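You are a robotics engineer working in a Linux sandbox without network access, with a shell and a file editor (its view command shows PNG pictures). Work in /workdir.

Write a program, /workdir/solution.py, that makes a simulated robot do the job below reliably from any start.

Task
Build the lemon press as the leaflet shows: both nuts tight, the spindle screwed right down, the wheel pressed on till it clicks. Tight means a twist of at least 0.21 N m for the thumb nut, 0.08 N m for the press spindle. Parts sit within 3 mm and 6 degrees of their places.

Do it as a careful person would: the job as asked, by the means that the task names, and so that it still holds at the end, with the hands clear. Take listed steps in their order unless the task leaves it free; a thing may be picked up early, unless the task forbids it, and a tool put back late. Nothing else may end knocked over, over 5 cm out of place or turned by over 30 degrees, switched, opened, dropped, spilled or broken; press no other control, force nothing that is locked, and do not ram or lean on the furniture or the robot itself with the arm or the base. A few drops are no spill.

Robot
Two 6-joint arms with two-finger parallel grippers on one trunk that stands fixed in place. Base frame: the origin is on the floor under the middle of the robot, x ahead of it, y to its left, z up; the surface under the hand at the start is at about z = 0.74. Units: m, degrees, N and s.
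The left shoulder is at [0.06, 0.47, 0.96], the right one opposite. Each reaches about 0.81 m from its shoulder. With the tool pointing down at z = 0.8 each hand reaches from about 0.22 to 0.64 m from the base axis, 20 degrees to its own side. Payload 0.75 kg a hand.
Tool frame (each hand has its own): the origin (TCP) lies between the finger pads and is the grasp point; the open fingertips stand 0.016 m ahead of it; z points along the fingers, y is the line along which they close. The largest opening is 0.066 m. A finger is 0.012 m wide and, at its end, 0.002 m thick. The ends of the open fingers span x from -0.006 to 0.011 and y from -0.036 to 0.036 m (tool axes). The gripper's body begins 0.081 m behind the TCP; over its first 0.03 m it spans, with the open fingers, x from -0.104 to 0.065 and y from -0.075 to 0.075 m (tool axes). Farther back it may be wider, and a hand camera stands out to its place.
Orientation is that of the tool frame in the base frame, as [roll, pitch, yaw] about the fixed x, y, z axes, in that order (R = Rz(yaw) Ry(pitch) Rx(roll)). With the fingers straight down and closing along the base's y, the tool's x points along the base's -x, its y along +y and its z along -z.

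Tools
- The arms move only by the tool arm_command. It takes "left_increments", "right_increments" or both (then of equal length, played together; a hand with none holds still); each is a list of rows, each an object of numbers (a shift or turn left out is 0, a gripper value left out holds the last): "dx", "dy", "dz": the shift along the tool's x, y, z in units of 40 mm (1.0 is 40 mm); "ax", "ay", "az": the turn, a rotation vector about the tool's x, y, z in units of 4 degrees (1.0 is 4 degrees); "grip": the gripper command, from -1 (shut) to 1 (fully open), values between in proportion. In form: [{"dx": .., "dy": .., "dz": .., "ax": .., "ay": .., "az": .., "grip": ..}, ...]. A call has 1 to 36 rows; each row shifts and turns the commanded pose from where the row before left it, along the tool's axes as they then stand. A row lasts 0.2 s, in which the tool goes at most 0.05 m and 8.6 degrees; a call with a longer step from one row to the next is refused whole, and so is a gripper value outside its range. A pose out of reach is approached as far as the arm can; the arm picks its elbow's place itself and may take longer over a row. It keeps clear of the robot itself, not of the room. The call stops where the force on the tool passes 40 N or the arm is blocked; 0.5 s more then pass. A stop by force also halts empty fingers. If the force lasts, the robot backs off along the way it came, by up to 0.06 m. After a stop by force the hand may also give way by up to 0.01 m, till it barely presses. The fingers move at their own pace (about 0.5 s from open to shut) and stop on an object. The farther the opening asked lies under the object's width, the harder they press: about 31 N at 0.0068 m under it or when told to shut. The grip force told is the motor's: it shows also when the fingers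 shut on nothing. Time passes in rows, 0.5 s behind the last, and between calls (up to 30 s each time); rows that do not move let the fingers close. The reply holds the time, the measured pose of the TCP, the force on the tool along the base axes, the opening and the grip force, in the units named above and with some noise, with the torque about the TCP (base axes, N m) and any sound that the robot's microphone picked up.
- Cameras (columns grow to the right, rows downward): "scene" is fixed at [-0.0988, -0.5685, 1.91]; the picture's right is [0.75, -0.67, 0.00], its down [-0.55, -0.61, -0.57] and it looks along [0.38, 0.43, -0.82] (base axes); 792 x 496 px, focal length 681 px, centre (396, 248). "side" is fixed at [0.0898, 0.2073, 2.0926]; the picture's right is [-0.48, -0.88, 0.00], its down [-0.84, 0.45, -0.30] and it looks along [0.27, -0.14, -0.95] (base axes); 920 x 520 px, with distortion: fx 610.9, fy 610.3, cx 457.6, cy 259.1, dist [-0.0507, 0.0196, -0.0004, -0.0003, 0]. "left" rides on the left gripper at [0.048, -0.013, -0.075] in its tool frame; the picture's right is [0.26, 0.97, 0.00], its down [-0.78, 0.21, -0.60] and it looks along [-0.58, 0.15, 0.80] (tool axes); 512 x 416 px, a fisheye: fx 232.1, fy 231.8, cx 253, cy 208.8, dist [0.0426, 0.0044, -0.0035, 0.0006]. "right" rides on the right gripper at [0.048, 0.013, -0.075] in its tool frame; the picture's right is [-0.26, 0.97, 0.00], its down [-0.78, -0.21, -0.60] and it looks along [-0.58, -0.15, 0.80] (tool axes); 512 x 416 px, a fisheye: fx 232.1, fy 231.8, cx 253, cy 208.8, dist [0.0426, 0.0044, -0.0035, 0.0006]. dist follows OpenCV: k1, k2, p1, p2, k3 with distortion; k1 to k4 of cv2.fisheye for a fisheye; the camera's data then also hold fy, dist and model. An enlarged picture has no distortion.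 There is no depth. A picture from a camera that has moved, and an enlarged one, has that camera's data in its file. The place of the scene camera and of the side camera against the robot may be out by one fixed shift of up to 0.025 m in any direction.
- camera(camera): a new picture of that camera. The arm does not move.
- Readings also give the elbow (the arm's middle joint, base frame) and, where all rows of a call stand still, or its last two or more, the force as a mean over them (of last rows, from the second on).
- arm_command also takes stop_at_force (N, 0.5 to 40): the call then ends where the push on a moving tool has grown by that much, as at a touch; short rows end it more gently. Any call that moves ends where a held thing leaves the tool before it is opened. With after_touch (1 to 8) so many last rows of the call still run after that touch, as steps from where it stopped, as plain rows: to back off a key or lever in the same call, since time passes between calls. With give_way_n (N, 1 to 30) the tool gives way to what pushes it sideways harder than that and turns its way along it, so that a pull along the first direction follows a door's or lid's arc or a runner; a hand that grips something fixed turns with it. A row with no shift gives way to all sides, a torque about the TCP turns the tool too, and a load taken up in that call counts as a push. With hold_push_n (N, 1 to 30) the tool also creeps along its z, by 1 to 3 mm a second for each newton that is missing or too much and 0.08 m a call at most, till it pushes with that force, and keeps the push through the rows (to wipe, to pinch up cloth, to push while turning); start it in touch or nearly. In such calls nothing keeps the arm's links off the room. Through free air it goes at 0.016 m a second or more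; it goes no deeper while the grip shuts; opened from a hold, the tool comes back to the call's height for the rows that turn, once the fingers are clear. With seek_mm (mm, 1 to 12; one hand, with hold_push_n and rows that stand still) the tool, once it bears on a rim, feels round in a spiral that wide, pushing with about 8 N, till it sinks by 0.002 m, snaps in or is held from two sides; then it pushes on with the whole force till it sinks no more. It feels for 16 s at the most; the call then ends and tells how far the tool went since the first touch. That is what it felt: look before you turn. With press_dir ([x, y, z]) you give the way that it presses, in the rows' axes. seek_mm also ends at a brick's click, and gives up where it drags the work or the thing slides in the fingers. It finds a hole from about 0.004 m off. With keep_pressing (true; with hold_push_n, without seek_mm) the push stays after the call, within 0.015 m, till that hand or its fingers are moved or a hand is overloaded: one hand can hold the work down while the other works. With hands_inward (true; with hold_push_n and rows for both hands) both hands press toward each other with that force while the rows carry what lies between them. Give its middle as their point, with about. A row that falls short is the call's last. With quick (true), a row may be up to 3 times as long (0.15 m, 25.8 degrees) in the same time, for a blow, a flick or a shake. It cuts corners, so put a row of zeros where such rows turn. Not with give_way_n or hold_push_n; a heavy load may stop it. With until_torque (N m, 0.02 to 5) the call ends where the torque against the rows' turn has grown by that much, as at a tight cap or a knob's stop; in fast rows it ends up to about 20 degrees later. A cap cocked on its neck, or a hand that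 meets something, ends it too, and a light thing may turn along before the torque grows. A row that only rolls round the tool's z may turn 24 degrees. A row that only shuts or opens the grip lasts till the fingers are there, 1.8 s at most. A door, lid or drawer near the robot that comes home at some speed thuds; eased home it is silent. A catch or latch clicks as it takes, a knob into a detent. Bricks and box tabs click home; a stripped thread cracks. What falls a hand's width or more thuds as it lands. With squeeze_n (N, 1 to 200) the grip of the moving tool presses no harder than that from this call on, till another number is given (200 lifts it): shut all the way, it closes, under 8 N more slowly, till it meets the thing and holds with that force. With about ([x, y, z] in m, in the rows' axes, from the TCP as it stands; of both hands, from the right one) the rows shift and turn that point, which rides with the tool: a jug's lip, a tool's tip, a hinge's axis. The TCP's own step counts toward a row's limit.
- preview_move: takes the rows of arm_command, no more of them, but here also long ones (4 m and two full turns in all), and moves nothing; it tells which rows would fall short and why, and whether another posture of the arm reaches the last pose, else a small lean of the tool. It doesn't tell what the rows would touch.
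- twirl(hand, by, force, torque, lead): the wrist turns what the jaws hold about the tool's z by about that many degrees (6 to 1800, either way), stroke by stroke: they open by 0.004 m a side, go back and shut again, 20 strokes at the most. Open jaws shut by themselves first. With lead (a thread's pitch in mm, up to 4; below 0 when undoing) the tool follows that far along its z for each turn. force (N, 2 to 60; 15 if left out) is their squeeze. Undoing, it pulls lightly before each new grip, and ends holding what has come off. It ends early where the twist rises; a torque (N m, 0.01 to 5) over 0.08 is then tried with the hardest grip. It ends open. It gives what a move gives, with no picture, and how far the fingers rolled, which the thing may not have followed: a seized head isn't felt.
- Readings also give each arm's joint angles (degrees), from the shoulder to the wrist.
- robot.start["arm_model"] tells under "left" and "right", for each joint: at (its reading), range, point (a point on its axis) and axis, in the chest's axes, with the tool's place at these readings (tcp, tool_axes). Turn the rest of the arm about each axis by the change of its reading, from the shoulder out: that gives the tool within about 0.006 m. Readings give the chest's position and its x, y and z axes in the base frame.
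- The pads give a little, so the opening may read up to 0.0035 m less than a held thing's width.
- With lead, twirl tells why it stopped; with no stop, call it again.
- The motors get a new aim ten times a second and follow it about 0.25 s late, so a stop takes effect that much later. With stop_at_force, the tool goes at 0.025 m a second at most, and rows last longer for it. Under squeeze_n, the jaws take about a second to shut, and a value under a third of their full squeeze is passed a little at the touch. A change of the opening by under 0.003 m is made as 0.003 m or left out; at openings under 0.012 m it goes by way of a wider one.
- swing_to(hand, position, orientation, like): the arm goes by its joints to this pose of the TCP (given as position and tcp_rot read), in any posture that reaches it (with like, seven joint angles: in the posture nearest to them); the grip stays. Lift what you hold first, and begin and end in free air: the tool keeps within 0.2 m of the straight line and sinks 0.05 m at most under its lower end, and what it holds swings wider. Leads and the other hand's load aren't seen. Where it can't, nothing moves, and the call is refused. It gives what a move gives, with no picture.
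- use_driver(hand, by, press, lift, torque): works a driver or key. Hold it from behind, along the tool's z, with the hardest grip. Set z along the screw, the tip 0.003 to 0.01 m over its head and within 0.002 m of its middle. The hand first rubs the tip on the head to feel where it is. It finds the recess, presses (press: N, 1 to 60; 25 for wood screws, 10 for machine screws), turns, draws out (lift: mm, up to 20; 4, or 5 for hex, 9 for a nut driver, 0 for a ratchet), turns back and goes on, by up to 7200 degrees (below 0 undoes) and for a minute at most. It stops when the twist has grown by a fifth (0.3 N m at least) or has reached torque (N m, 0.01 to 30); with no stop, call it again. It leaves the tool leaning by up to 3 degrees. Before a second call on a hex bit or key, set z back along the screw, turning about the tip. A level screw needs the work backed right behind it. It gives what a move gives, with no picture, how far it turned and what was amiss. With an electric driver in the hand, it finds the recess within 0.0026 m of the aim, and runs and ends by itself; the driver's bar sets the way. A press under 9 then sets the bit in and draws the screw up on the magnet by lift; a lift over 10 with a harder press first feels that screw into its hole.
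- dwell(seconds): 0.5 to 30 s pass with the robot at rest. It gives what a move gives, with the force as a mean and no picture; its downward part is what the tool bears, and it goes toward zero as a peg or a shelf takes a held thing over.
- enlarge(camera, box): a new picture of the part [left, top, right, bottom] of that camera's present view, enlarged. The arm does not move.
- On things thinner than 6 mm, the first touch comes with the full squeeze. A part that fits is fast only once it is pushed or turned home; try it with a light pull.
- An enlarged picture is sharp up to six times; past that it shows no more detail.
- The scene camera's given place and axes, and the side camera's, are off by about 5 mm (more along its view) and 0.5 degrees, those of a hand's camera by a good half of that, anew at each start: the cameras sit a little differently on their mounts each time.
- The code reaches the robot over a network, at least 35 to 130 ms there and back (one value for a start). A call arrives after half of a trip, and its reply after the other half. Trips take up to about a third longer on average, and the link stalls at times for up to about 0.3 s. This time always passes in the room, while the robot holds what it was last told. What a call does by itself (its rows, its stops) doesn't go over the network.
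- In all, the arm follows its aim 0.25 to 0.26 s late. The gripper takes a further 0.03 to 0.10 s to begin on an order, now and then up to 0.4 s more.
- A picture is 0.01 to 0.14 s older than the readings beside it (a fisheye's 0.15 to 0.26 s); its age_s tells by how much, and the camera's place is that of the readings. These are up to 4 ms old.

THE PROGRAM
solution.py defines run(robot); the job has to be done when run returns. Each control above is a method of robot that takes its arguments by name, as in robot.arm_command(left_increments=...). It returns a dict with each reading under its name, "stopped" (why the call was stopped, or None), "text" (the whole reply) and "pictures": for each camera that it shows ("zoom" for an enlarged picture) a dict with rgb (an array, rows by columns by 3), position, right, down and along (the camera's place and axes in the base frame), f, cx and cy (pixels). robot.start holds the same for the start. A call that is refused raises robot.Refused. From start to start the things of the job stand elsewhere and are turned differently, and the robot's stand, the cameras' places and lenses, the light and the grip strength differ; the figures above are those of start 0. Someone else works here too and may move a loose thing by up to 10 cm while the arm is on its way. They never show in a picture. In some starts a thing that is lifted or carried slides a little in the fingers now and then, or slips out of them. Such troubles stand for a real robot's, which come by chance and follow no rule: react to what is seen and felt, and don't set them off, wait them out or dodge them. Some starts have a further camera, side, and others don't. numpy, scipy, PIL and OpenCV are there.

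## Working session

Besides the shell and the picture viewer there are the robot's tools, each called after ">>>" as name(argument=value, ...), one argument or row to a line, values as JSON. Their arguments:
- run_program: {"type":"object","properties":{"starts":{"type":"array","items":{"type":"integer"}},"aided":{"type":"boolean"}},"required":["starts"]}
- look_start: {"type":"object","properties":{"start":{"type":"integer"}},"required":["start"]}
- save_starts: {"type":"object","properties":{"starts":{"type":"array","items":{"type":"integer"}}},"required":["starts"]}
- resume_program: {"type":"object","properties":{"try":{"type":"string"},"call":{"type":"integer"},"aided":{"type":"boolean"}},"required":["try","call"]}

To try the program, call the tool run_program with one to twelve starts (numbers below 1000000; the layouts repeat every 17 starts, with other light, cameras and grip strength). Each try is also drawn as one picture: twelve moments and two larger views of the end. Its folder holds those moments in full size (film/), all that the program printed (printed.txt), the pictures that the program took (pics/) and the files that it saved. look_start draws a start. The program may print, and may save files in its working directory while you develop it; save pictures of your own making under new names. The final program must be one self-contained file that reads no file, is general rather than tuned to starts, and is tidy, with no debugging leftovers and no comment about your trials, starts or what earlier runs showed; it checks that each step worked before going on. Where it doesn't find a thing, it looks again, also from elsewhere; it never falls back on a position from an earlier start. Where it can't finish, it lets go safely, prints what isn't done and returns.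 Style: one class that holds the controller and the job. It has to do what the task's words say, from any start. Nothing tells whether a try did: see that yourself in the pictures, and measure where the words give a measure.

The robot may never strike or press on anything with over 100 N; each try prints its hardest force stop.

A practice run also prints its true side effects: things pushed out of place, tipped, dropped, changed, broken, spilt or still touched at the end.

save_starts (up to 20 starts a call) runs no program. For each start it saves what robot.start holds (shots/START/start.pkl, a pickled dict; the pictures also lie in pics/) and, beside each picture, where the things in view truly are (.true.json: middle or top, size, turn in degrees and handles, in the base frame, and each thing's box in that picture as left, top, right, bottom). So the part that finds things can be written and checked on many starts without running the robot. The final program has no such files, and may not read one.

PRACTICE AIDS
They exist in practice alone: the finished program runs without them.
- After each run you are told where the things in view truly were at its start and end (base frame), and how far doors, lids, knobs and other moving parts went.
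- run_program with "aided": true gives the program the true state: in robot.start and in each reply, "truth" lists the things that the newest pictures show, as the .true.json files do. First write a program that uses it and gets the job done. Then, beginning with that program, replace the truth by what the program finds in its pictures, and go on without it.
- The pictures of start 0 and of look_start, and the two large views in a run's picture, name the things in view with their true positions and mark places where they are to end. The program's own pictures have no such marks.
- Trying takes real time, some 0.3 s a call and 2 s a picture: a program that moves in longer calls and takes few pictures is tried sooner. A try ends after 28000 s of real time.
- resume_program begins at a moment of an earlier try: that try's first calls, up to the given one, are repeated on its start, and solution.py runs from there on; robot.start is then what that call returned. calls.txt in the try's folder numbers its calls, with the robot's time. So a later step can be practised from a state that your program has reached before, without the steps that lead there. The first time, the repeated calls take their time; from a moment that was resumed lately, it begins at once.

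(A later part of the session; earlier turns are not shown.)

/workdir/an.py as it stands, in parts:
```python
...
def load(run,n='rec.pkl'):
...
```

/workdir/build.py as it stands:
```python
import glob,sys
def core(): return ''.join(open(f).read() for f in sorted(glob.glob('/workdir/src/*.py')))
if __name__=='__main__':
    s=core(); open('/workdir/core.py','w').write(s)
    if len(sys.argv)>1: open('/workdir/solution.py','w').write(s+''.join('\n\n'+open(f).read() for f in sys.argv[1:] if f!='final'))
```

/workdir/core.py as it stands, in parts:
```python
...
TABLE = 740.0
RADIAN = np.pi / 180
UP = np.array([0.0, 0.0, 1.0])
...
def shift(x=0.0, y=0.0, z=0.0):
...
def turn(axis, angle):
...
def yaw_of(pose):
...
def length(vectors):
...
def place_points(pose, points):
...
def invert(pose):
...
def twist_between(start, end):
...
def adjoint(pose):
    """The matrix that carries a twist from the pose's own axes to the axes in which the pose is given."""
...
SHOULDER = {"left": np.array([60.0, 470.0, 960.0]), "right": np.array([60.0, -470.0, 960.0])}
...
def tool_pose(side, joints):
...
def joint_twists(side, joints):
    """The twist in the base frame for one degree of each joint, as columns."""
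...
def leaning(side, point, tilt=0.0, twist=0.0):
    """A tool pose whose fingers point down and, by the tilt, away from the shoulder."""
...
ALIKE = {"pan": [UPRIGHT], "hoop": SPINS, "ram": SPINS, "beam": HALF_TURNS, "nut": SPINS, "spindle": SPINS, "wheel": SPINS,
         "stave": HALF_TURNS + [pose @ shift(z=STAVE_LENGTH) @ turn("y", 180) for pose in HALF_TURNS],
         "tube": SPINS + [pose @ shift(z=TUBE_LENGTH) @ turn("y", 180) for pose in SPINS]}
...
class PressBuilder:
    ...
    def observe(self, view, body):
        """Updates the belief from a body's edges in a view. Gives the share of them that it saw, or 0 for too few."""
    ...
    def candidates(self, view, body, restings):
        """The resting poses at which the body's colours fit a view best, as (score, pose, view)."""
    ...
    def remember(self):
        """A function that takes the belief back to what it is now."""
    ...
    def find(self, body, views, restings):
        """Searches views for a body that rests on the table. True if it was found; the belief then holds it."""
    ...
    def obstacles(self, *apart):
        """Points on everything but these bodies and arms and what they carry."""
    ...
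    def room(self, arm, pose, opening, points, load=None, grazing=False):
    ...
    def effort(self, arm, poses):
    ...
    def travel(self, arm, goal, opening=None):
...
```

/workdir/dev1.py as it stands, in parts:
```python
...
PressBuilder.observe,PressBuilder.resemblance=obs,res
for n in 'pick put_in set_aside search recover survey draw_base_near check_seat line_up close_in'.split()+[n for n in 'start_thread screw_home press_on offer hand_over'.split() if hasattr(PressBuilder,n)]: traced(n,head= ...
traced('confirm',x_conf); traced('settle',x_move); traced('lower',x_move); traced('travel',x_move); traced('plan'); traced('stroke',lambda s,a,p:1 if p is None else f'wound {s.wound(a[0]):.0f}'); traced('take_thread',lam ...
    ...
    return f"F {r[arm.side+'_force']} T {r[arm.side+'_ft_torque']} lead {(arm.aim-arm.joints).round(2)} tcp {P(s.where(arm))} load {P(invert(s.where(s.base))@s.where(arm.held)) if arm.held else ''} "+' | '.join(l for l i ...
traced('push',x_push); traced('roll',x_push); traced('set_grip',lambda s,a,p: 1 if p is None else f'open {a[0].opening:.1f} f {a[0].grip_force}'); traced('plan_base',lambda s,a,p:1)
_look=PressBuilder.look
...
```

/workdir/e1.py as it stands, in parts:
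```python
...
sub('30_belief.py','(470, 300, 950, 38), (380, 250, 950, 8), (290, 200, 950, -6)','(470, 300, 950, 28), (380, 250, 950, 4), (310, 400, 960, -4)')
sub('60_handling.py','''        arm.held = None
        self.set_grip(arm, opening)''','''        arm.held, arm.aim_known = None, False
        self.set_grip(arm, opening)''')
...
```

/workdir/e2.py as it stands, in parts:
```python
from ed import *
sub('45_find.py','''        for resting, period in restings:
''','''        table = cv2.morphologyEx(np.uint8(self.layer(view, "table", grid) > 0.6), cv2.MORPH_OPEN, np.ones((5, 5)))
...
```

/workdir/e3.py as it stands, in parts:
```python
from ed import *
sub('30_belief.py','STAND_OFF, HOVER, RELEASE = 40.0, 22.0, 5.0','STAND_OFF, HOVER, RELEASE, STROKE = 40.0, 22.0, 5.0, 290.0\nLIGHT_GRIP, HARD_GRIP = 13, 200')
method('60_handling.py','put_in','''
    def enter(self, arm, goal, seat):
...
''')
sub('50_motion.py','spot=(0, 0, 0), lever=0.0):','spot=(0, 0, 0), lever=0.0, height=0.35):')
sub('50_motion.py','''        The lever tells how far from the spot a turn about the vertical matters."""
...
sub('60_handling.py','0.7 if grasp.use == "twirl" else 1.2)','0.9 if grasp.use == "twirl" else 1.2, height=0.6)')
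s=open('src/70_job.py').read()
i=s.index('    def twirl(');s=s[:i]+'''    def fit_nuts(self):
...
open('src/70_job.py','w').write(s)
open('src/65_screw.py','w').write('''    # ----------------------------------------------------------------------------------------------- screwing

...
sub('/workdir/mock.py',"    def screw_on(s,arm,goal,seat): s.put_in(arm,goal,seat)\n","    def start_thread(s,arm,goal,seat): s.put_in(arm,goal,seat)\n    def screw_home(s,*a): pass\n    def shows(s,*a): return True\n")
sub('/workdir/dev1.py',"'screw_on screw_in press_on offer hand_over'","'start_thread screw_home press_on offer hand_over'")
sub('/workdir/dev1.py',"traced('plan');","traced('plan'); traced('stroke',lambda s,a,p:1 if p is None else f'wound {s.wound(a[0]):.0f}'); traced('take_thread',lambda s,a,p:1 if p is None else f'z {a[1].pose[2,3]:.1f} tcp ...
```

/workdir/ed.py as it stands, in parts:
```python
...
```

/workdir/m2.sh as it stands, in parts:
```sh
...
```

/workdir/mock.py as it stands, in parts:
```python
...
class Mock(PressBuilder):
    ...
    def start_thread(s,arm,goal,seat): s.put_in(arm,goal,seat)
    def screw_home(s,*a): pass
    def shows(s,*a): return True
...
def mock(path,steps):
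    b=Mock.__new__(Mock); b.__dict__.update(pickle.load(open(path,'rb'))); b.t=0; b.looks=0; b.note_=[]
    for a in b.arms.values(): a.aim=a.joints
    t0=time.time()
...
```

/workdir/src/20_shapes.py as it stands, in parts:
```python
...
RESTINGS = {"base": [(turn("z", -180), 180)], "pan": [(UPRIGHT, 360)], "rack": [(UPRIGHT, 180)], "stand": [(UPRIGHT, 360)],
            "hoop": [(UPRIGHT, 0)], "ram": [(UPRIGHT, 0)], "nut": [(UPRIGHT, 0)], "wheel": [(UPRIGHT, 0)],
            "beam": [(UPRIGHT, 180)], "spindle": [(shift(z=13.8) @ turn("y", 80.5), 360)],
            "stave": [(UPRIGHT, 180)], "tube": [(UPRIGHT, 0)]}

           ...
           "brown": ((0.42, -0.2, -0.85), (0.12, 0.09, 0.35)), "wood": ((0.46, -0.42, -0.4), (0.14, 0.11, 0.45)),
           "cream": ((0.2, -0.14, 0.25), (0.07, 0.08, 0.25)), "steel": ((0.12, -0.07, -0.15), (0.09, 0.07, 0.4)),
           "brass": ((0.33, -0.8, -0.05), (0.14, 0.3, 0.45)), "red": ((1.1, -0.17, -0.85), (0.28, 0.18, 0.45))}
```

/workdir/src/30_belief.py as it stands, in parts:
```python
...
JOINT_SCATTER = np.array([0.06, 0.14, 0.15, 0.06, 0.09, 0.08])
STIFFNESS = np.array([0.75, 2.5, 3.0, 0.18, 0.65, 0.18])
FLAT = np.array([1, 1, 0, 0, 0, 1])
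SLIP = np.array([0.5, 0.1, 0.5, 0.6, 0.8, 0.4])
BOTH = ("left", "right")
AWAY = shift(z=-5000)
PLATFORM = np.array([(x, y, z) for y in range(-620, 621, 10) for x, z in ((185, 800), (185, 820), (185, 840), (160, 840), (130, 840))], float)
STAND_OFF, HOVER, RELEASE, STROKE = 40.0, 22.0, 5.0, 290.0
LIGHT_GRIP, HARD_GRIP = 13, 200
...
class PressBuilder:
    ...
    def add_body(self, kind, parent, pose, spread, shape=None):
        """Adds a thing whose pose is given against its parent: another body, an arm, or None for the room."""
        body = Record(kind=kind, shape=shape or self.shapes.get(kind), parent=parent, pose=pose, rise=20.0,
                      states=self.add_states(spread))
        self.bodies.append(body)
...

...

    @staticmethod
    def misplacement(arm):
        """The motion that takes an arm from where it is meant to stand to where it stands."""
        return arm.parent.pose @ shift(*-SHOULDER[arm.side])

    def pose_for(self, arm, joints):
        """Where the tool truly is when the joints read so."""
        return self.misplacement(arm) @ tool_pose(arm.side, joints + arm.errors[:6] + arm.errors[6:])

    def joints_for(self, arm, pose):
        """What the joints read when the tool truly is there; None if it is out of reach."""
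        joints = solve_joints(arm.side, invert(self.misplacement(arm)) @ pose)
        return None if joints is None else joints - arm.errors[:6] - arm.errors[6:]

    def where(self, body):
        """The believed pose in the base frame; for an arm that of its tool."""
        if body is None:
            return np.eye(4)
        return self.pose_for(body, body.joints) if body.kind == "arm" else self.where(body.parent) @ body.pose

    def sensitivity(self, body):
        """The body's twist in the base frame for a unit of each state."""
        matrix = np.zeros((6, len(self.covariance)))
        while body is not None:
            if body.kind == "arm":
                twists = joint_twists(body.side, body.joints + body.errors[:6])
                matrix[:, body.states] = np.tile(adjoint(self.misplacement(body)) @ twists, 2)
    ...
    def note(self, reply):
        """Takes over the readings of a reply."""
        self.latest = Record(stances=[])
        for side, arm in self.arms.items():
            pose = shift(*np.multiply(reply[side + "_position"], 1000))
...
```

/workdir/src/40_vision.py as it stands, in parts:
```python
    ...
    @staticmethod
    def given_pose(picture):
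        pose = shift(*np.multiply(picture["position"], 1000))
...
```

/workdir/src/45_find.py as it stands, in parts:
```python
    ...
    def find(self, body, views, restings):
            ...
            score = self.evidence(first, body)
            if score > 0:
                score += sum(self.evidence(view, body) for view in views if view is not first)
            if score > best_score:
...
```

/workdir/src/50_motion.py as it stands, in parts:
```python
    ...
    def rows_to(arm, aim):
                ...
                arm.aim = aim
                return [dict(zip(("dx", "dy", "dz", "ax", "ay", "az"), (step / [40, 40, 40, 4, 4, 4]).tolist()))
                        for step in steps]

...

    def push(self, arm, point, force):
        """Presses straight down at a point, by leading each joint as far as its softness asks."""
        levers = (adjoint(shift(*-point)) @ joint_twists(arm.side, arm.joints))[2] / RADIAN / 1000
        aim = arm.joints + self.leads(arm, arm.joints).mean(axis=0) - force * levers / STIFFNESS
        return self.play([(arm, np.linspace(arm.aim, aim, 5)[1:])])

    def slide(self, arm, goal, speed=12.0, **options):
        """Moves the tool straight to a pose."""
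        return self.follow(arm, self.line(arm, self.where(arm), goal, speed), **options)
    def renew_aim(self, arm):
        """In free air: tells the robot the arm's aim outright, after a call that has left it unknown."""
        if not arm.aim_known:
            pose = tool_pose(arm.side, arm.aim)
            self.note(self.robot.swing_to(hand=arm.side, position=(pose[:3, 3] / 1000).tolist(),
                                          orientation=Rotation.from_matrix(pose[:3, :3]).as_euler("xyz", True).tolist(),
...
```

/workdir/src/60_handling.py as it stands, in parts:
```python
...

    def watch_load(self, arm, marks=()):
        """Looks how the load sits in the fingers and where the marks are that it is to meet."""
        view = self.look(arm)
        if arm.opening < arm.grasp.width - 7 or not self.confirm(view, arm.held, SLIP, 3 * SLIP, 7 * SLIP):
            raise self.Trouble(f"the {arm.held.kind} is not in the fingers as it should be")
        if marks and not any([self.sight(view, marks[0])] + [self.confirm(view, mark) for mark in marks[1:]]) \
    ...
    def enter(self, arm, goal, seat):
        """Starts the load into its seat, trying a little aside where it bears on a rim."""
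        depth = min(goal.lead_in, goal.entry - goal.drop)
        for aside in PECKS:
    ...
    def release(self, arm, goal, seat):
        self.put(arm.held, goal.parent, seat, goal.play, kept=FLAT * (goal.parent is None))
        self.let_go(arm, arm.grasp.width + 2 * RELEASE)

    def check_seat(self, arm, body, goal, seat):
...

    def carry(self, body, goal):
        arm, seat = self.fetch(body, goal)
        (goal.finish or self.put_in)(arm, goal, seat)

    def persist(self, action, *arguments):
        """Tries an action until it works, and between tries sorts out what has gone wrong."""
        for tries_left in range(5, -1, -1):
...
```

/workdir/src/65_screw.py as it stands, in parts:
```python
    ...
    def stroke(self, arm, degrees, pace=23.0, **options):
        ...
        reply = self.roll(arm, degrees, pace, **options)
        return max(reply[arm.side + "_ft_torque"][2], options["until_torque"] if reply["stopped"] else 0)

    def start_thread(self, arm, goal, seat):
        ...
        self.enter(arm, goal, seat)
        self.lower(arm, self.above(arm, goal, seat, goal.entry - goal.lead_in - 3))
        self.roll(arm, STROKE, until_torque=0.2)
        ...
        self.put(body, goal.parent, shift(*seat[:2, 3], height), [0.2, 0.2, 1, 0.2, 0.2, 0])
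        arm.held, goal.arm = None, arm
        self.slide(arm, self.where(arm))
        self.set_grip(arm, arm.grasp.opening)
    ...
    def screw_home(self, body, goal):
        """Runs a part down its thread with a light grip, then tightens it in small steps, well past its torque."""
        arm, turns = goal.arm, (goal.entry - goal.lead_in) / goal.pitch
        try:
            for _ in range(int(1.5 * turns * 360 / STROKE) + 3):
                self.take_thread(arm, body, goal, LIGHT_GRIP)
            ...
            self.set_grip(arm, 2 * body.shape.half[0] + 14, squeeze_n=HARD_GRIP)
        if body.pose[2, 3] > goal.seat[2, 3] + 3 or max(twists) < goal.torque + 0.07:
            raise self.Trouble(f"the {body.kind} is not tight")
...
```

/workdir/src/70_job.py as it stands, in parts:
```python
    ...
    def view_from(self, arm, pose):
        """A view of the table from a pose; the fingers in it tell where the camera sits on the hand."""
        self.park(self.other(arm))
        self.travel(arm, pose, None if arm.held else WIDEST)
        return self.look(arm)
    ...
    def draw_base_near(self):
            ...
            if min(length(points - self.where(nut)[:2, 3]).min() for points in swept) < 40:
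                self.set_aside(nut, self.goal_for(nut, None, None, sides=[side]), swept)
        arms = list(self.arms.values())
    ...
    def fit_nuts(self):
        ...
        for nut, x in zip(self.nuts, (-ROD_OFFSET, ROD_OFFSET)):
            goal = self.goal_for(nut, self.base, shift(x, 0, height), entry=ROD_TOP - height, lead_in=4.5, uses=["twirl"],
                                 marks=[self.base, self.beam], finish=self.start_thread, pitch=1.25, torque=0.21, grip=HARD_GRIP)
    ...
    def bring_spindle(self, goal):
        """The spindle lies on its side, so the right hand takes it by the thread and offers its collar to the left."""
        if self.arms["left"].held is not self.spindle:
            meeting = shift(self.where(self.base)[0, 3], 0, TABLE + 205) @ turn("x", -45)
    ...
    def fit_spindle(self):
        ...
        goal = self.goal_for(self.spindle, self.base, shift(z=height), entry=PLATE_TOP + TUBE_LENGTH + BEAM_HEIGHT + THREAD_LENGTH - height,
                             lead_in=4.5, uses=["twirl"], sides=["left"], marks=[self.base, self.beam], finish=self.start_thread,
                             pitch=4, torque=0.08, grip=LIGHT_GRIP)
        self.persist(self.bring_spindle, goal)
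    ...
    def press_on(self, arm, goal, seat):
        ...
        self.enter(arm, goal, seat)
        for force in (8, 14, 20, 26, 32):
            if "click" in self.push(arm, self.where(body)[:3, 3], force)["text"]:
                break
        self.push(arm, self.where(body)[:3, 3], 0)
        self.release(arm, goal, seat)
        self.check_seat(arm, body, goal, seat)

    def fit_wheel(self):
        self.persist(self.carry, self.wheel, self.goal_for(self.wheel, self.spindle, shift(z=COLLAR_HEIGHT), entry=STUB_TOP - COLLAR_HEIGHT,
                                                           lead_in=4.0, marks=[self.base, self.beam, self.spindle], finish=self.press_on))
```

```bash
cd /workdir && cat > /tmp/e.py <<'E'
from ed import *
sub('20_shapes.py','"steel": ((0.12, -0.07, -0.15), (0.09, 0.07, 0.4))','"steel": ((0.13, -0.08, -0.35), (0.09, 0.075, 0.55))')
sub('20_shapes.py','"brass": ((0.33, -0.8, -0.05), (0.14, 0.3, 0.45))','"brass": ((0.35, -0.82, -0.4), (0.13, 0.27, 0.7))')
sub('20_shapes.py','''            "hoop": [(UPRIGHT, 0)], "ram": [(UPRIGHT, 0)], "nut": [(UPRIGHT, 0)], "wheel": [(UPRIGHT, 0)],
            "beam": [(UPRIGHT, 180)], "spindle": [(shift(z=13.8) @ turn("y", 80.5), 360)],
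            "stave": [(UPRIGHT, 180)], "tube": [(UPRIGHT, 0)]}''',
'''            "hoop": [(UPRIGHT, 0)], "nut": [(UPRIGHT, 0)], "wheel": [(UPRIGHT, 0)], "beam": [(UPRIGHT, 180)],
            "ram": [(UPRIGHT, 0), (shift(z=36.4) @ turn("y", 110), 360)],
            "spindle": [(shift(z=13.8) @ turn("y", 80.5), 360)],
            "stave": [(UPRIGHT, 180), (shift(0, 32, 4.4) @ turn("x", 90), 180), (shift(-32, 0, 8.9) @ turn("y", 90), 180)],
            "tube": [(UPRIGHT, 0), (shift(-46, 0, 9) @ turn("y", 90), 180)]}''')
sub('30_belief.py','STIFFNESS = np.array([0.75, 2.5, 3.0, 0.18, 0.65, 0.18])','STIFFNESS = np.array([4.0, 4.5, 4.4, 0.9, 3.0, 0.18])')
sub('30_belief.py','''pose=pose, rise=20.0,
                      states=self.add_states(spread))''','''pose=pose, rise=RISE,
                      places=[(parent, pose)] if kind in ("stave", "tube") else [], states=self.add_states(spread))''')
sub('30_belief.py','STAND_OFF, HOVER, RELEASE, STROKE = 40.0, 22.0, 5.0, 290.0','STAND_OFF, RISE, HOVER, RELEASE, STROKE = 40.0, 20.0, 22.0, 5.0, 290.0')
method('40_vision.py','given_pose','')
method('50_motion.py','push','''
    def push(self, arm, point, force):
        """Presses straight down at a point, by leading each joint as far as its friction and softness ask."""
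        torques = -force * (adjoint(shift(*-point)) @ joint_twists(arm.side, arm.joints))[2] / RADIAN / 1000
        down, up = self.leads(arm, arm.joints)
        aim = arm.joints + (up + down) / 2 + np.clip(torques, -1, 1) * (up - down) / 2 + torques / STIFFNESS
        return self.play([(arm, np.linspace(arm.aim, aim, 5)[1:])])
''')
sub('50_motion.py','''            pose = tool_pose(arm.side, arm.aim)
            self.note(''','''            pose, arm.aim_known = tool_pose(arm.side, arm.aim), True
            self.note(''')
sub('50_motion.py','''.tolist()))
            arm.aim_known = True''','''.tolist()))''')
sub('50_motion.py','        if not arm.aim_known:\n','        while not arm.aim_known:\n')
sub('30_belief.py','''        self.latest = Record(stances=[])
''','''        self.latest = Record(stances=[], heard=str(reply.get("heard", "")))
''')
sub('60_handling.py','''        if arm.opening < arm.grasp.width - 7 or not self.confirm(view, arm.held, SLIP, 3 * SLIP, 7 * SLIP):
            raise''','''        if not self.holds(arm, view):
            raise''')
sub('60_handling.py','''    def watch_load(self''','''    def holds(self, arm, view):
        return arm.opening > arm.grasp.width - 7 and self.confirm(view, arm.held, SLIP, 3 * SLIP, 7 * SLIP)

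    def watch_load(self''')
sub('60_handling.py','''depth = min(goal.lead_in, goal.entry - goal.drop)''','''depth = min(7, goal.lead_in, goal.entry - goal.drop)''')
sub('60_handling.py','''        self.put(arm.held, goal.parent, seat, goal.play, kept=FLAT * (goal.parent is None))
''','''        self.put(arm.held, goal.parent, seat, goal.play, kept=FLAT * (goal.parent is None))
        arm.held.rise = max(RISE, goal.entry + 10)
''')
method('60_handling.py','check_seat','''
    @staticmethod
    def seated(body, goal):
        """True if the belief has the body in its seat."""
        if goal.parent is None or body.parent is not goal.parent or goal.loose:
            return False
        offset = place_points(body.pose, body.shape.middle) - place_points(goal.seat, body.shape.middle)
        offset[2] -= np.clip(offset[2], 0, goal.thread)
        turns = [twist_between(goal.seat @ alike, body.pose)[3:] * [1, 1, body.kind not in ROUND] for alike in goal.alike]
        return length(offset) < 2.6 and length(np.array(turns)).min() < 5

    def check_seat(self, arm, body, goal):
        """Raises Trouble unless the body shows in its seat."""
        view = self.look(arm)
        for mark in goal.marks:
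            self.confirm(view, mark)
        recall = self.remember()
        if not (self.confirm(view, body, *SEAT_DOUBTS) if goal.parent else self.sight(view, body)):
            self.lost = body
            raise self.Trouble(f"the {body.kind} is not where it was put")
        if goal.parent:
            if not self.seated(body, goal):
                raise self.Trouble(f"the {body.kind} is not seated")
            recall()
            self.confirm(view, body)
''')
sub('60_handling.py','self.check_seat(arm, body, goal, seat)','self.check_seat(arm, body, goal)')
sub('30_belief.py','BOTH = (','SEAT_DOUBTS = [0.7, 0.7, 2, 1.5, 1.5, 1], [3, 3, 6, 5, 5, 5]\nBOTH = (')
method('60_handling.py','goal_for','''
    @staticmethod
    def goal_for(body, parent, seat, **details):
        """Where a body is to go. Heights are counted from the seat: at the entry it meets its counterpart, at the drop
        it is let go, at the thread it begins to screw. It goes freely by the lead-in at least, and the play tells how
        loosely it sits. The marks are looked at on the way in. A push fit is loose until it has snapped in."""
        return Record(**{**dict(parent=parent, seat=seat, alike=ALIKE[body.kind], entry=0.0, drop=0.0, thread=0.0, lead_in=7.0,
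                                play=FLAT * [0.4, 0.4, 0, 0, 0, 0.5], marks=[], loose=False, sides=BOTH,
                                uses=("carry", "twirl"), finish=None), **details})
''')
sub('60_handling.py','''        self.park(self.other(arm))
        hover =''','''        if goal.parent:
            body.places = [(goal.parent, seat)] + [place for place in body.places if place[0] is not goal.parent]
        self.park(self.other(arm))
        hover =''')
method('60_handling.py','carry','''
    def carry(self, body, goal):
        if not self.seated(body, goal):
            arm, seat = self.fetch(body, goal)
            (goal.finish or self.put_in)(arm, goal, seat)
''')
method('60_handling.py','recover','''
    def put_down(self, arm):
        """Lowers whatever the fingers hold onto a free part of the table until it touches, and lets go."""
        body, tool = arm.held, self.where(arm)
        height = length(place_points(body.pose, body.shape.corners)).max() + 10
        for spot in self.free_poses(body, [arm.side], ()):
            for pose in (shift(*spot[:3, 3] - self.where(body)[:3, 3]) @ tool, leaning(arm.side, spot[:3, 3])):
                steps = [shift(z=TABLE + z - pose[2, 3]) @ pose for z in np.arange(height, 20, -5)]
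                if self.effort(arm, steps) < np.inf and self.room(arm, steps[-1], WIDEST, self.obstacles(arm), grazing=True) > 3:
                    self.travel(arm, steps[0])
                    any(self.lower(arm, step) > 3.5 for step in steps)
                    self.put(body, None, self.where(body), np.zeros(6))
                    return self.let_go(arm, min(WIDEST, arm.opening + 20))
        raise self.Trouble(f"there is no room to put the {body.kind} down")

    def recover(self):
        """Frees a hand whose load is gone or askew, and searches for what is missing."""
        for arm in self.arms.values():
            if arm.held and not self.holds(arm, self.look(arm)):
                self.lost = arm.held
                if arm.opening > 0.2:
                    self.put_down(arm)
                else:
                    self.put(self.lost, None, self.where(self.lost), np.zeros(6))
                    arm.held = None
        if self.lost:
            self.search(self.lost)
            self.lost = None
''')
method('70_job.py','search','''
    def look_round(self, spot):
        """Views of a spot from up to three sides, by the hand that is nearer to it."""
        arm, views = min(self.arms.values(), key=lambda arm: length(spot - SHOULDER[arm.side]) + 150 * bool(arm.held)), []
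        for twist in (0, 70, -70):
            poses = [leaning(arm.side, spot, tilt, twist) @ shift(z=-distance) for distance in (140, 210, 280) for tilt in range(0, 49, 12)]
            pose = next((pose for pose in poses if self.effort(arm, [pose]) < np.inf
                         and self.room(arm, pose, WIDEST, self.obstacles(arm), arm.held) > 25), None)
            if pose is not None:
                views.append(self.view_from(arm, pose))
        return views

    def count_sightings(self, views, test, *arguments):
        count = 0
        for view in views:
            self.revisit(view)
            count += test(view, *arguments)
        self.revisit(self.latest)
        return count

    def search(self, body):
        """Looks for a body in the places made for it, then on the table round where it last was, then all over it."""
        if self.where(body)[2, 3] > 0:
            body.last_seen = self.where(body)
        spot = body.last_seen[:3, 3] * [1, 1, 0] + (TABLE + 30) * UP
        views = self.look_round(spot)
        if body.parent is None and self.count_sightings(views, self.sight, body) > 1:
            return
        for parent, pose in body.places:
            if length(self.where(parent)[:3, 3] - spot) < 200:
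                self.put(body, parent, pose, np.zeros(6))
                if not self.count_sightings(views, self.sight, self.root_of(parent)):
                    self.search(self.root_of(parent))
                if self.count_sightings(views, self.confirm, body, *SEAT_DOUBTS) > 1:
                    return
        self.put(body, None, AWAY, np.zeros(6))
        body.rise = RISE
        restings = [(turn("z", yaw_of(body.last_seen @ invert(resting)) - period / 2) @ resting, period)
                    for resting, period in RESTINGS[body.kind]]
        if not (self.find(body, views, restings) or any(self.find(body, self.scan(stations), restings) for stations in STATIONS)):
            raise self.Trouble(f"the {body.kind} cannot be found")
''')
sub('70_job.py','''        for force in (8, 14, 20, 26, 32):
            if "click" in self.push(arm, self.where(body)[:3, 3], force)["text"]:
                break
        self.push(arm, self.where(body)[:3, 3], 0)
        self.release(arm, goal, seat)
        self.check_seat(arm, body, goal, seat)''','''        self.lower(arm, self.above(arm, goal, seat, 2))
        try:
            for force in (8, 13, *range(17, 40, 3)):
                if goal.loose:
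                    self.push(arm, self.where(body)[:3, 3], force)
                    goal.loose = not self.has_clicked()
        except self.Trouble:
            goal.loose = not self.has_clicked()
        self.push(arm, self.where(body)[:3, 3], 0)
        if goal.loose:
            raise self.Trouble(f"the {body.kind} does not click")
        self.release(arm, goal, seat)
        self.check_seat(arm, body, goal)

    def has_clicked(self):
        return "snap" in self.latest.heard or "click" in self.latest.heard''')
sub('70_job.py','lead_in=4.0, marks=[self.base, self.beam, self.spindle], finish','loose=True, marks=[self.base, self.beam], finish')
sub('70_job.py','entry=ROD_TOP - height, lead_in=4.5, uses=["twirl"],','entry=ROD_TOP - height, lead_in=4.5, thread=8.7, uses=["twirl"],')
sub('70_job.py','lead_in=4.5, uses=["twirl"], sides=["left"]','thread=10.0, uses=["twirl"], sides=["left"]')
sub('70_job.py','pitch=4,','pitch=2.0,')
sub('70_job.py','''if self.arms["left"].held is not self.spindle:''','''if self.arms["left"].held is not self.spindle and not self.seated(self.spindle, goal):''')
sub('65_screw.py','goal.entry - goal.lead_in - 3))','goal.thread - 3))')
sub('65_screw.py','''        arm.held, goal.arm = None, arm
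''','''        arm.held = None
''')
sub('65_screw.py','''        arm, turns = goal.arm, (goal.entry - goal.lead_in) / goal.pitch
''','''        arm = self.arms[min(goal.sides, key=lambda side: length(self.where(body)[:3, 3] - SHOULDER[side]))]
''')
sub('65_screw.py','int(1.5 * turns * 360 / STROKE) + 3','int(1.5 * goal.thread / goal.pitch * 360 / STROKE) + 3')
sub('65_screw.py','options["until_torque"] if reply["stopped"] else 0)','options.get("until_torque", 0) if reply["stopped"] else 0)')
sub('65_screw.py','max(twists) < goal.torque + 0.07','max(twists) < goal.torque + 0.06')
sub('60_handling.py','depth = min(7, goal.lead_in,','depth = min(goal.lead_in,')
sub('70_job.py','''            goal = self.goal_for(nut, self.base, shift(x, 0, height),''','''            goal = self.goal_for(nut, self.base, shift(x, 0, height), sides=["left" if x < 0 else "right"],''')
open('src/70_job.py','a').write('''
    def stand_down(self):
        """Puts down what the hands still hold and takes them clear."""
        for arm in self.arms.values():
            if arm.held and arm.opening > 0.2:
                self.put_down(arm)
            arm.held = None
            self.park(arm)
''')
E
python3 /tmp/e.py && python3 build.py && export OMP_NUM_THREADS=1 && cat t27.py | head -30 && (python3 t27.py 010_start0 010_start1 010_start2 010_start3 010_start4 > v/o1.txt & python3 t27.py 010_start5 010_start6 010_start7 010_start8 > v/o2.txt; wait; cat v/o1.txt v/o2.txt | cut -c1-300)
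```

```text
# offline survey on recorded views
from off import *
import sys
for run in sys.argv[1:]:
    b,views=replay_views(run); t0=time.time(); out=[]
    first=views[:8] if not run.startswith('010') else views
    for view in first[::2]:
        b.revisit(view)
        for f in view.camera.parent.fingers: b.observe(view,f)
    for body in [x for x in b.bodies if x.kind in RESTINGS and x.parent is None]:
        ok=b.find(body,first,RESTINGS[body.kind][:1]); out.append(f'{body.kind[:4]}({body.pose[0,3]:.0f},{body.pose[1,3]:.0f},{yaw_of(body.pose):.0f})' if ok else body.kind.upper()+'!')
    print(run,len(first),f'{time.time()-t0:.0f}s',' '.join(out),flush=True)
010_start0 12 39s base(468,-3,-91) rack(405,287,82) pan(359,-218,-94) stan(642,-314,-102) beam(549,-246,89) whee(373,-388,-0) hoop(536,230,0) ram(585,353,-0) nut(341,24,0) nut(330,-48,0) spin(509,-442,113)
010_start1 12 38s base(472,124,-87) rack(322,366,86) pan(340,-126,103) stan(600,-159,-89) beam(507,-204,103) whee(394,-307,0) hoop(488,375,-0) ram(637,465,-0) nut(314,63,0) nut(304,237,0) SPINDLE!
010_start2 12 35s base(480,66,-92) rack(331,326,104) pan(399,-156,-89) stan(601,-189,-82) beam(523,-196,93) whee(424,-326,-0) hoop(490,326,-0) RAM! nut(297,8,0) nut(348,84,-0) spin(621,-346,124)
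010_start3 12 34s base(456,65,-98) rack(336,348,93) pan(408,-214,-60) stan(657,-223,-61) beam(623,-384,3) whee(370,-389,-0) hoop(489,252,0) ram(480,414,-0) nut(308,40,0) nut(280,147,-0) spin(539,-158,-90)
010_start4 12 34s base(474,133,-90) rack(406,397,115) pan(459,-107,91) stan(653,-186,-71) beam(519,-373,172) whee(430,-261,0) hoop(562,317,0) ram(579,441,0) nut(348,-69,0) nut(345,106,-0) spin(532,-268,-79)
010_start5 12 39s base(453,55,-86) rack(386,314,90) pan(383,-184,-92) stan(678,-192,-90) beam(530,-392,165) whee(342,-362,-0) hoop(511,258,-0) ram(573,451,-0) nut(289,106,0) nut(300,-27,0) spin(507,-203,-180)
010_start6 12 38s base(518,-32,-87) rack(380,199,92) pan(438,-253,-76) stan(664,-347,-94) beam(563,-287,91) whee(410,-510,-0) hoop(536,188,0) ram(635,334,-0) nut(382,-23,0) nut(383,55,0) spin(515,-519,-79)
010_start7 12 37s base(502,1,-97) rack(408,271,92) pan(361,-246,90) stan(706,-240,-105) beam(534,-257,72) whee(390,-446,-0) hoop(553,230,0) ram(630,352,-0) nut(332,29,0) nut(332,-31,0) spin(616,-450,79)
010_start8 12 34s base(460,166,-106) rack(334,417,100) pan(330,-55,91) stan(602,-95,-87) beam(493,-120,92) whee(471,-303,-0) hoop(493,390,0) ram(578,514,-0) nut(302,89,0) nut(309,170,0) spin(606,-273,-146)
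```

```bash
cd /workdir && cat off.py | head -70; python3 - <<'E'
import json,glob
for s in range(17):
    t=json.load(open(glob.glob(f'/workdir/shots/{s}/pics/*scene*.true.json')[0]))
    t=t if isinstance(t,list) else t.get('things',t)
    print(s,[(x['name'][:10],[round(v*1000) for v in x.get('middle',[0,0])[:2]],[v for k,v in x.items() if 'turn' in k]) for x in t if any(n in x['name'] for n in ('pan','base','ram'))])
E
```

```text
# offline helpers on top of core
import subprocess; subprocess.run(['python3','/workdir/build.py'])
from core import *
import core,an,time,pickle
from mont import mont
from plot import scat
def rgbpic(p): return dict(p,rgb=p['bgr'][...,::-1])
def tpose(t,dz=0): return on_table(t['centre'][0]*1e3,t['centre'][1]*1e3,t['yaw'])@shift(z=dz)
def from_truth(b,truth,sd=2):
    th={}
    for t in truth: th.setdefault(t['name'],[]).append(t)
    S=FLAT*[sd,sd,1,1,1,sd/2]; W={}
    def add(k,T,parent=None,s=S): W.setdefault(k,[]).append(b.add_body(k,parent,T,s)); return W[k][-1]
    add('base',tpose(th['press base'][0])); add('pan',tpose(th['juice pan'][0])@shift(y=13))
    for n,k in(('hoop','hoop'),('press ram','ram')):
        if n in th: add(k,tpose(th[n][0]))
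    if len(th.get('stave',[]))==10:
        c=np.mean([t['centre'] for t in th['stave']],0)*1e3; r=add('rack',on_table(c[0],c[1],th['stave'][0]['yaw']))
        for s in RACK_SLOTS: add('stave',s,r,[.4,.4,.1,.2,.2,1])
    if len(th.get('spacer tube',[]))==2:
        c=np.mean([t['centre'] for t in th['spacer tube']],0)*1e3; r=add('stand',on_table(c[0],c[1],th['spacer tube'][0]['yaw']))
        for s in STAND_SLOTS: add('tube',s,r,[.4,.4,.1,.2,.2,1])
    return W
def draw(b,view,bodies=None,scale=2,col=(255,0,255),im=None):
    if im is None:
        im=cv2.resize(view.picture['rgb'][...,::-1],None,fx=scale,fy=scale,interpolation=cv2.INTER_CUBIC); im=np.clip(255*(im/255.)**.75,0,255).astype(np.uint8)
    for o in bodies or b.bodies:
        if o.shape is None or o.kind=='palm': continue
        T=invert(b.where(view.camera))@b.where(o); P,t=b.edges(view,o.shape,T,b.screens(view.camera,o))
        for u in (b.project(view.picture,place_points(T,P))+.5)*scale-.5: cv2.circle(im,(int(u[0]*16),int(u[1]*16)),12,col,-1,cv2.LINE_AA,4)
    return im
def fake(rec):
    st=dict(rec[0]); st['pictures']={k:rgbpic(p) for k,p in st['pictures'].items()}; return PressBuilder(Record(start=st))
def replay_views(run,tag='survey',n=None):
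    rec=pickle.load(open(f'/workdir/runs/{run}/rec.pkl','rb')); st=dict(rec[0]); dec=lambda p:dict(p,rgb=cv2.imdecode(p['rgb'],1))
    st['pictures']={k:dec(p) for k,p in st['pictures'].items()}; b=PressBuilder(Record(start=st)); views=[]
    for d in rec[1:]:
        if d['tag']!=tag: continue
        if 'left_position' in d: b.note(d)
        for c,p in d['pictures'].items():
            if c in BOTH: views.append(b.make_view(dec(p),b.arms[c].camera))
    return b,views[:n]
0 [('press base', [0, 0], []), ('juice pan', [0, 0], []), ('press ram', [0, 0], [])]
1 [('press base', [0, 0], []), ('juice pan', [0, 0], []), ('press ram', [0, 0], [])]
2 [('press base', [0, 0], []), ('juice pan', [0, 0], []), ('press ram', [0, 0], [])]
3 [('press base', [0, 0], []), ('juice pan', [0, 0], []), ('press ram', [0, 0], [])]
4 [('press base', [0, 0], []), ('juice pan', [0, 0], []), ('press ram', [0, 0], [])]
5 [('press base', [0, 0], []), ('juice pan', [0, 0], []), ('press ram', [0, 0], [])]
6 [('press base', [0, 0], []), ('juice pan', [0, 0], []), ('press ram', [0, 0], [])]
7 [('press base', [0, 0], []), ('juice pan', [0, 0], []), ('press ram', [0, 0], [])]
8 [('press base', [0, 0], []), ('juice pan', [0, 0], []), ('press ram', [0, 0], [])]
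9 [('press base', [0, 0], []), ('juice pan', [0, 0], []), ('press ram', [0, 0], [])]
10 [('press base', [0, 0], []), ('juice pan', [0, 0], []), ('press ram', [0, 0], [])]
11 [('press base', [0, 0], []), ('juice pan', [0, 0], []), ('press ram', [0, 0], [])]
12 [('press base', [0, 0], []), ('juice pan', [0, 0], []), ('press ram', [0, 0], [])]
13 [('press base', [0, 0], []), ('juice pan', [0, 0], []), ('press ram', [0, 0], [])]
14 [('press base', [0, 0], []), ('juice pan', [0, 0], []), ('press ram', [0, 0], [])]
15 [('press base', [0, 0], []), ('juice pan', [0, 0], []), ('press ram', [0, 0], [])]
16 [('press base', [0, 0], []), ('juice pan', [0, 0], []), ('press ram', [0, 0], [])]
```

```bash
cd /workdir && python3 - <<'E'
import json,glob
for s in range(17):
    t=json.load(open(glob.glob(f'/workdir/shots/{s}/pics/*scene*.true.json')[0]))
    t=t if isinstance(t,list) else t.get('things',t)
    print(s,[(x['name'][:10],[round(v*1000) for v in x['centre'][:2]],x['yaw']) for x in t if any(n in x['name'] for n in ('pan','base','ram'))])
E
```

```text
0 [('press base', [472, -2], -91.0), ('juice pan', [352, -215], -93.0), ('press ram', [587, 356], 172.0)]
1 [('press base', [467, 124], -87.0), ('juice pan', [346, -124], 103.0), ('press ram', [625, 464], 156.0)]
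2 [('press base', [478, 66], -92.0), ('juice pan', [385, -155], -89.0), ('press ram', [631, 422], 47.0)]
3 [('press base', [457, 71], -97.0), ('juice pan', [404, -213], -60.0), ('press ram', [476, 422], 33.0)]
4 [('press base', [474, 136], -90.0), ('juice pan', [476, -103], 92.0), ('press ram', [576, 445], 66.0)]
5 [('press base', [446, 52], -87.0), ('juice pan', [362, -186], -92.0), ('press ram', [567, 446], 46.0)]
6 [('press base', [513, -34], -87.0), ('juice pan', [423, -256], -76.0), ('press ram', [628, 332], -6.0)]
7 [('press base', [500, 7], -97.0), ('juice pan', [376, -239], 91.0), ('press ram', [622, 360], -75.0)]
8 [('press base', [461, 170], -105.0), ('juice pan', [347, -54], 91.0), ('press ram', [573, 518], -55.0)]
9 [('press base', [450, 54], -88.0), ('juice pan', [365, -183], -89.0), ('press ram', [544, 431], -117.0)]
10 [('press base', [469, -24], -85.0), ('juice pan', [363, -296], -9.0), ('press ram', [671, 284], 153.0)]
11 [('press base', [497, 90], -90.0), ('juice pan', [428, -115], -89.0), ('press ram', [561, 481], 103.0)]
12 [('press base', [471, 71], -100.0), ('juice pan', [367, -226], -104.0), ('press ram', [435, 451], 93.0)]
13 [('press base', [454, 119], -88.0), ('juice pan', [368, -100], -96.0), ('press ram', [534, 443], -85.0)]
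14 [('press base', [468, 51], -84.0), ('juice pan', [363, -174], -90.0), ('press ram', [651, 397], 5.0)]
15 [('press base', [431, -21], -84.0), ('juice pan', [369, -267], -96.0), ('press ram', [525, 327], -170.0)]
16 [('press base', [460, 122], 100.0), ('juice pan', [373, -131], 141.0), ('press ram', [558, 493], -107.0)]
```

```bash
cd /workdir; cat > t31.py <<'E'
# why is a body not found: t31.py run kind
from off import *
import sys
np.set_printoptions(precision=2,suppress=True,linewidth=200)
run,kind=sys.argv[1:3]; b,views=replay_views(run)
for view in views[::2]:
    b.revisit(view)
    for f in view.camera.parent.fingers: b.observe(view,f)
L=[x for x in b.bodies if x.kind in RESTINGS and x.parent is None]
for body in L:
    if body.kind==kind and (kind!='nut' or body is b.nuts[1]): break
    b.find(body,views,RESTINGS[body.kind][:1])
C=sorted((g for v in views for g in b.candidates(v,body,RESTINGS[kind][:1])),key=lambda g:-g[0])
for s,p,v in C[:10]: print(round(float(s),2),p[:2,3].round(),round(yaw_of(p)),[v is w for w in views].index(True))
ob,rs,ev=b.observe,b.resemblance,b.evidence; tr=[]
b.observe=lambda *a:(tr.append(round(float(r:=ob(*a)),2)),r)[1]; b.resemblance=lambda *a:(tr.append(np.round(r:=rs(*a),2)),r)[1]
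def e(v,x):
    tr.clear(); r=ev(v,x)
    if r: print([v is w for w in views].index(True),b.where(x)[:2,3].round(),round(float(r),2),*tr[1:])
    return r
b.evidence=e; print(b.find(body,views,RESTINGS[kind][:1]))
mont([v.picture['rgb'][...,::-1] for v in views],'v/a.png',4,0.8)
E
python3 t31.py 010_start2 ram
```

```text
0.69 [625. 415.] 0 4
0.68 [626. 415.] 0 1
0.67 [ 439. -516.] 0 6
0.67 [632. 420.] 0 0
0.65 [ 445. -504.] 0 7
0.55 [333. 254.] 0 9
0.54 [349. 185.] 0 8
0.52 [ 397. -639.] 0 6
6 [ 439. -516.] -0.28 0.0 [1.   0.64 0.52]
False
```

View /workdir/v/a.png

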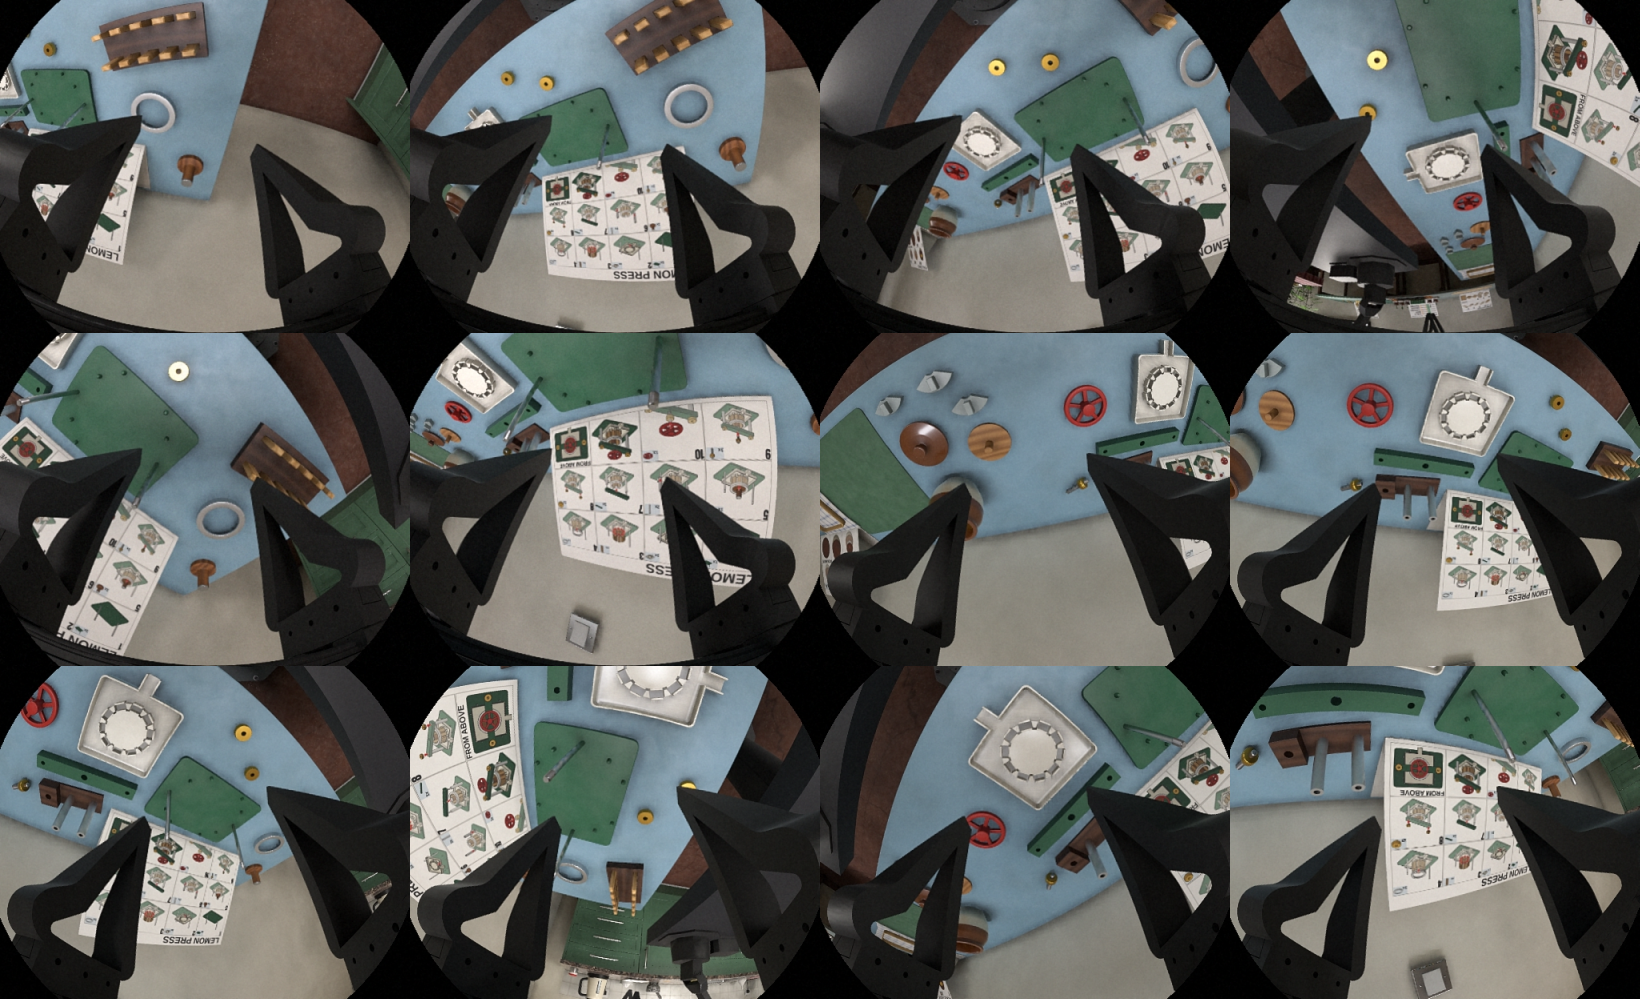

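```bash
cd /workdir && python3 - <<'E'
from ed import *
sub('45_find.py','            if score > 0:\n                score +=','            if score >= 0:\n                score +=')
sub('/workdir/dev1.py',"traced('push',x_push); traced('roll',x_push); ","traced('push',x_push); ")
sub('/workdir/dev1.py',"'pick put_in set_aside","'put_down look_round pick put_in set_aside")
E
cat > cfg.py <<'E'
RESUME=None
STEPS='survey draw_base_near fit_pan draw_base_near fit_staves fit_hoop fit_ram fit_tubes fit_beam fit_nuts fit_spindle fit_wheel stand_down'.split()
E
python3 t31.py 010_start2 ram | tail -5; sed -i 's/    def screw_home(s,\*a): pass/    def screw_home(s,*a): pass\n    def press_on(s,arm,goal,seat): goal.loose=False; s.put_in(arm,goal,seat)/; s/for a in b.arms.values(): a.aim=a.joints/for a in b.arms.values(): a.aim=a.joints\n    for x in b.bodies: x.__dict__.setdefault("places",[])/' mock.py; bash m2.sh lay/[0-8].pkl | cut -c1-420
```

```text
1 [349. 185.] -0.3 0.0 [1.   0.03 0.93]
2 [349. 185.] -0.31 0.0 [1.   0.03 0.94]
4 [349. 185.] -0.34 0.0 [1.   0.04 0.93]
9 [349. 185.] -0.22 0.0 [0.93 0.01 0.64]
True
0.pkl t541 looks142 cpu25 nutL0>0t nutR0>0t BASE(368,32,-90;front 278) panR15>15 BASE(368,32,-90;front 278) sssssssssshoopL0>0 ramL0>0 tubeR45>45 tubeR15>15 beamR15>15 nutL0>0 nutR0>0 spindleR1 spindleL45>0 wheelR15>15
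1.pkl t528 looks132 cpu158 nutL0>0t nutR15>15t BASE(338,98,-90;front 246) panR0>0 BASE(338,14,-90;front 246) sssssssssshoopL0>0 ramL0>0 tubeR30>30 tubeR15>15 beamR0>0 nutL0>0 nutR0>0 TROUBLE no hand can take the spindle where it belongs
2.pkl t538 looks142 cpu24 nutL0>0t nutR0>0t BASE(332,56,-90;front 238) panR15>15 BASE(332,56,-90;front 238) sssssssssshoopL0>0 ramL15>15 tubeR45>45 tubeR15>15 beamR15>15 nutL0>0 nutR0>0 spindleR1 spindleL45>0 wheelR15>15
3.pkl t541 looks142 cpu26 nutL0>0t nutR0>0t BASE(326,8,-90;front 230) panR0>0 BASE(326,8,-90;front 230) sssssssssshoopL0>0 ramL0>0 tubeR30>30 tubeR30>30 beamR0>0 nutL0>0 nutR0>0 spindleR15 spindleL45>0 wheelR0>0
4.pkl t590 looks154 cpu25 nutL0>0t nutR0>0t BASE(374,92,-90;front 286) panR0>0t panR15>15 BASE(380,44,-90;front 286) sssssssssshoopL0>0 ramL0>0 tubeR45>45 tubeR30>30 beamR15>15 nutL0>0 nutR0>0 spindleR1 spindleL45>0 wheelR15>15
5.pkl t537 looks142 cpu29 nutL0>0t nutR0>0t BASE(338,26,-90;front 246) panR15>15 BASE(338,26,-90;front 246) sssssssssshoopL0>0 ramL0>0 tubeR30>30 tubeR30>30 beamR15>15 nutL0>0 nutR0>0 spindleR3 spindleL45>0 wheelR15>15
6.pkl t540 looks142 cpu22 nutL0>0t nutR0>0t BASE(350,-16,-90;front 286) panR0>0 BASE(350,-16,-90;front 286) staveL15>15 staveL15>15 sssssstaveL15>15 staveL30>30 staveL15>15 hoopL0>0 ramL15>15 tubeR30>30 tubeR15>15 beamR0>0 nutL0>0 nutR0>0 spindleR1 spindleL45>0 wheelR0>0
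7.pkl t544 looks142 cpu21 nutL0>0t nutR0>0t BASE(374,38,-90;front 286) panR15>15 BASE(374,38,-90;front 286) sssssssssshoopL0>0 ramL15>15 tubeR45>45 tubeR30>30 beamR15>15 nutL0>0 nutR0>0 spindleR1 spindleL45>0 wheelR15>15
8.pkl t624 looks154 cpu33 nutL0>0t nutR15>15t BASE(320,139,-90;front 230) panL0>0 BASE(326,8,-90;front 230) sssssssssshoopL0>0 ramL0>0 tubeR30>30 tubeR30>30 beamR0>0 nutL0>0 nutR0>0 spindleR6>16t spindleR1 spindleL45>0 wheelR15>15
```

```bash
cd /workdir && python3 -c "
import pickle;d=pickle.load(open('lay/1.pkl','rb'));print(d['spindle'].pose[:3,3])"; python3 build.py dev0.py dev1.py cfg.py
```

```text
[ 690.  -179.   753.8]
```

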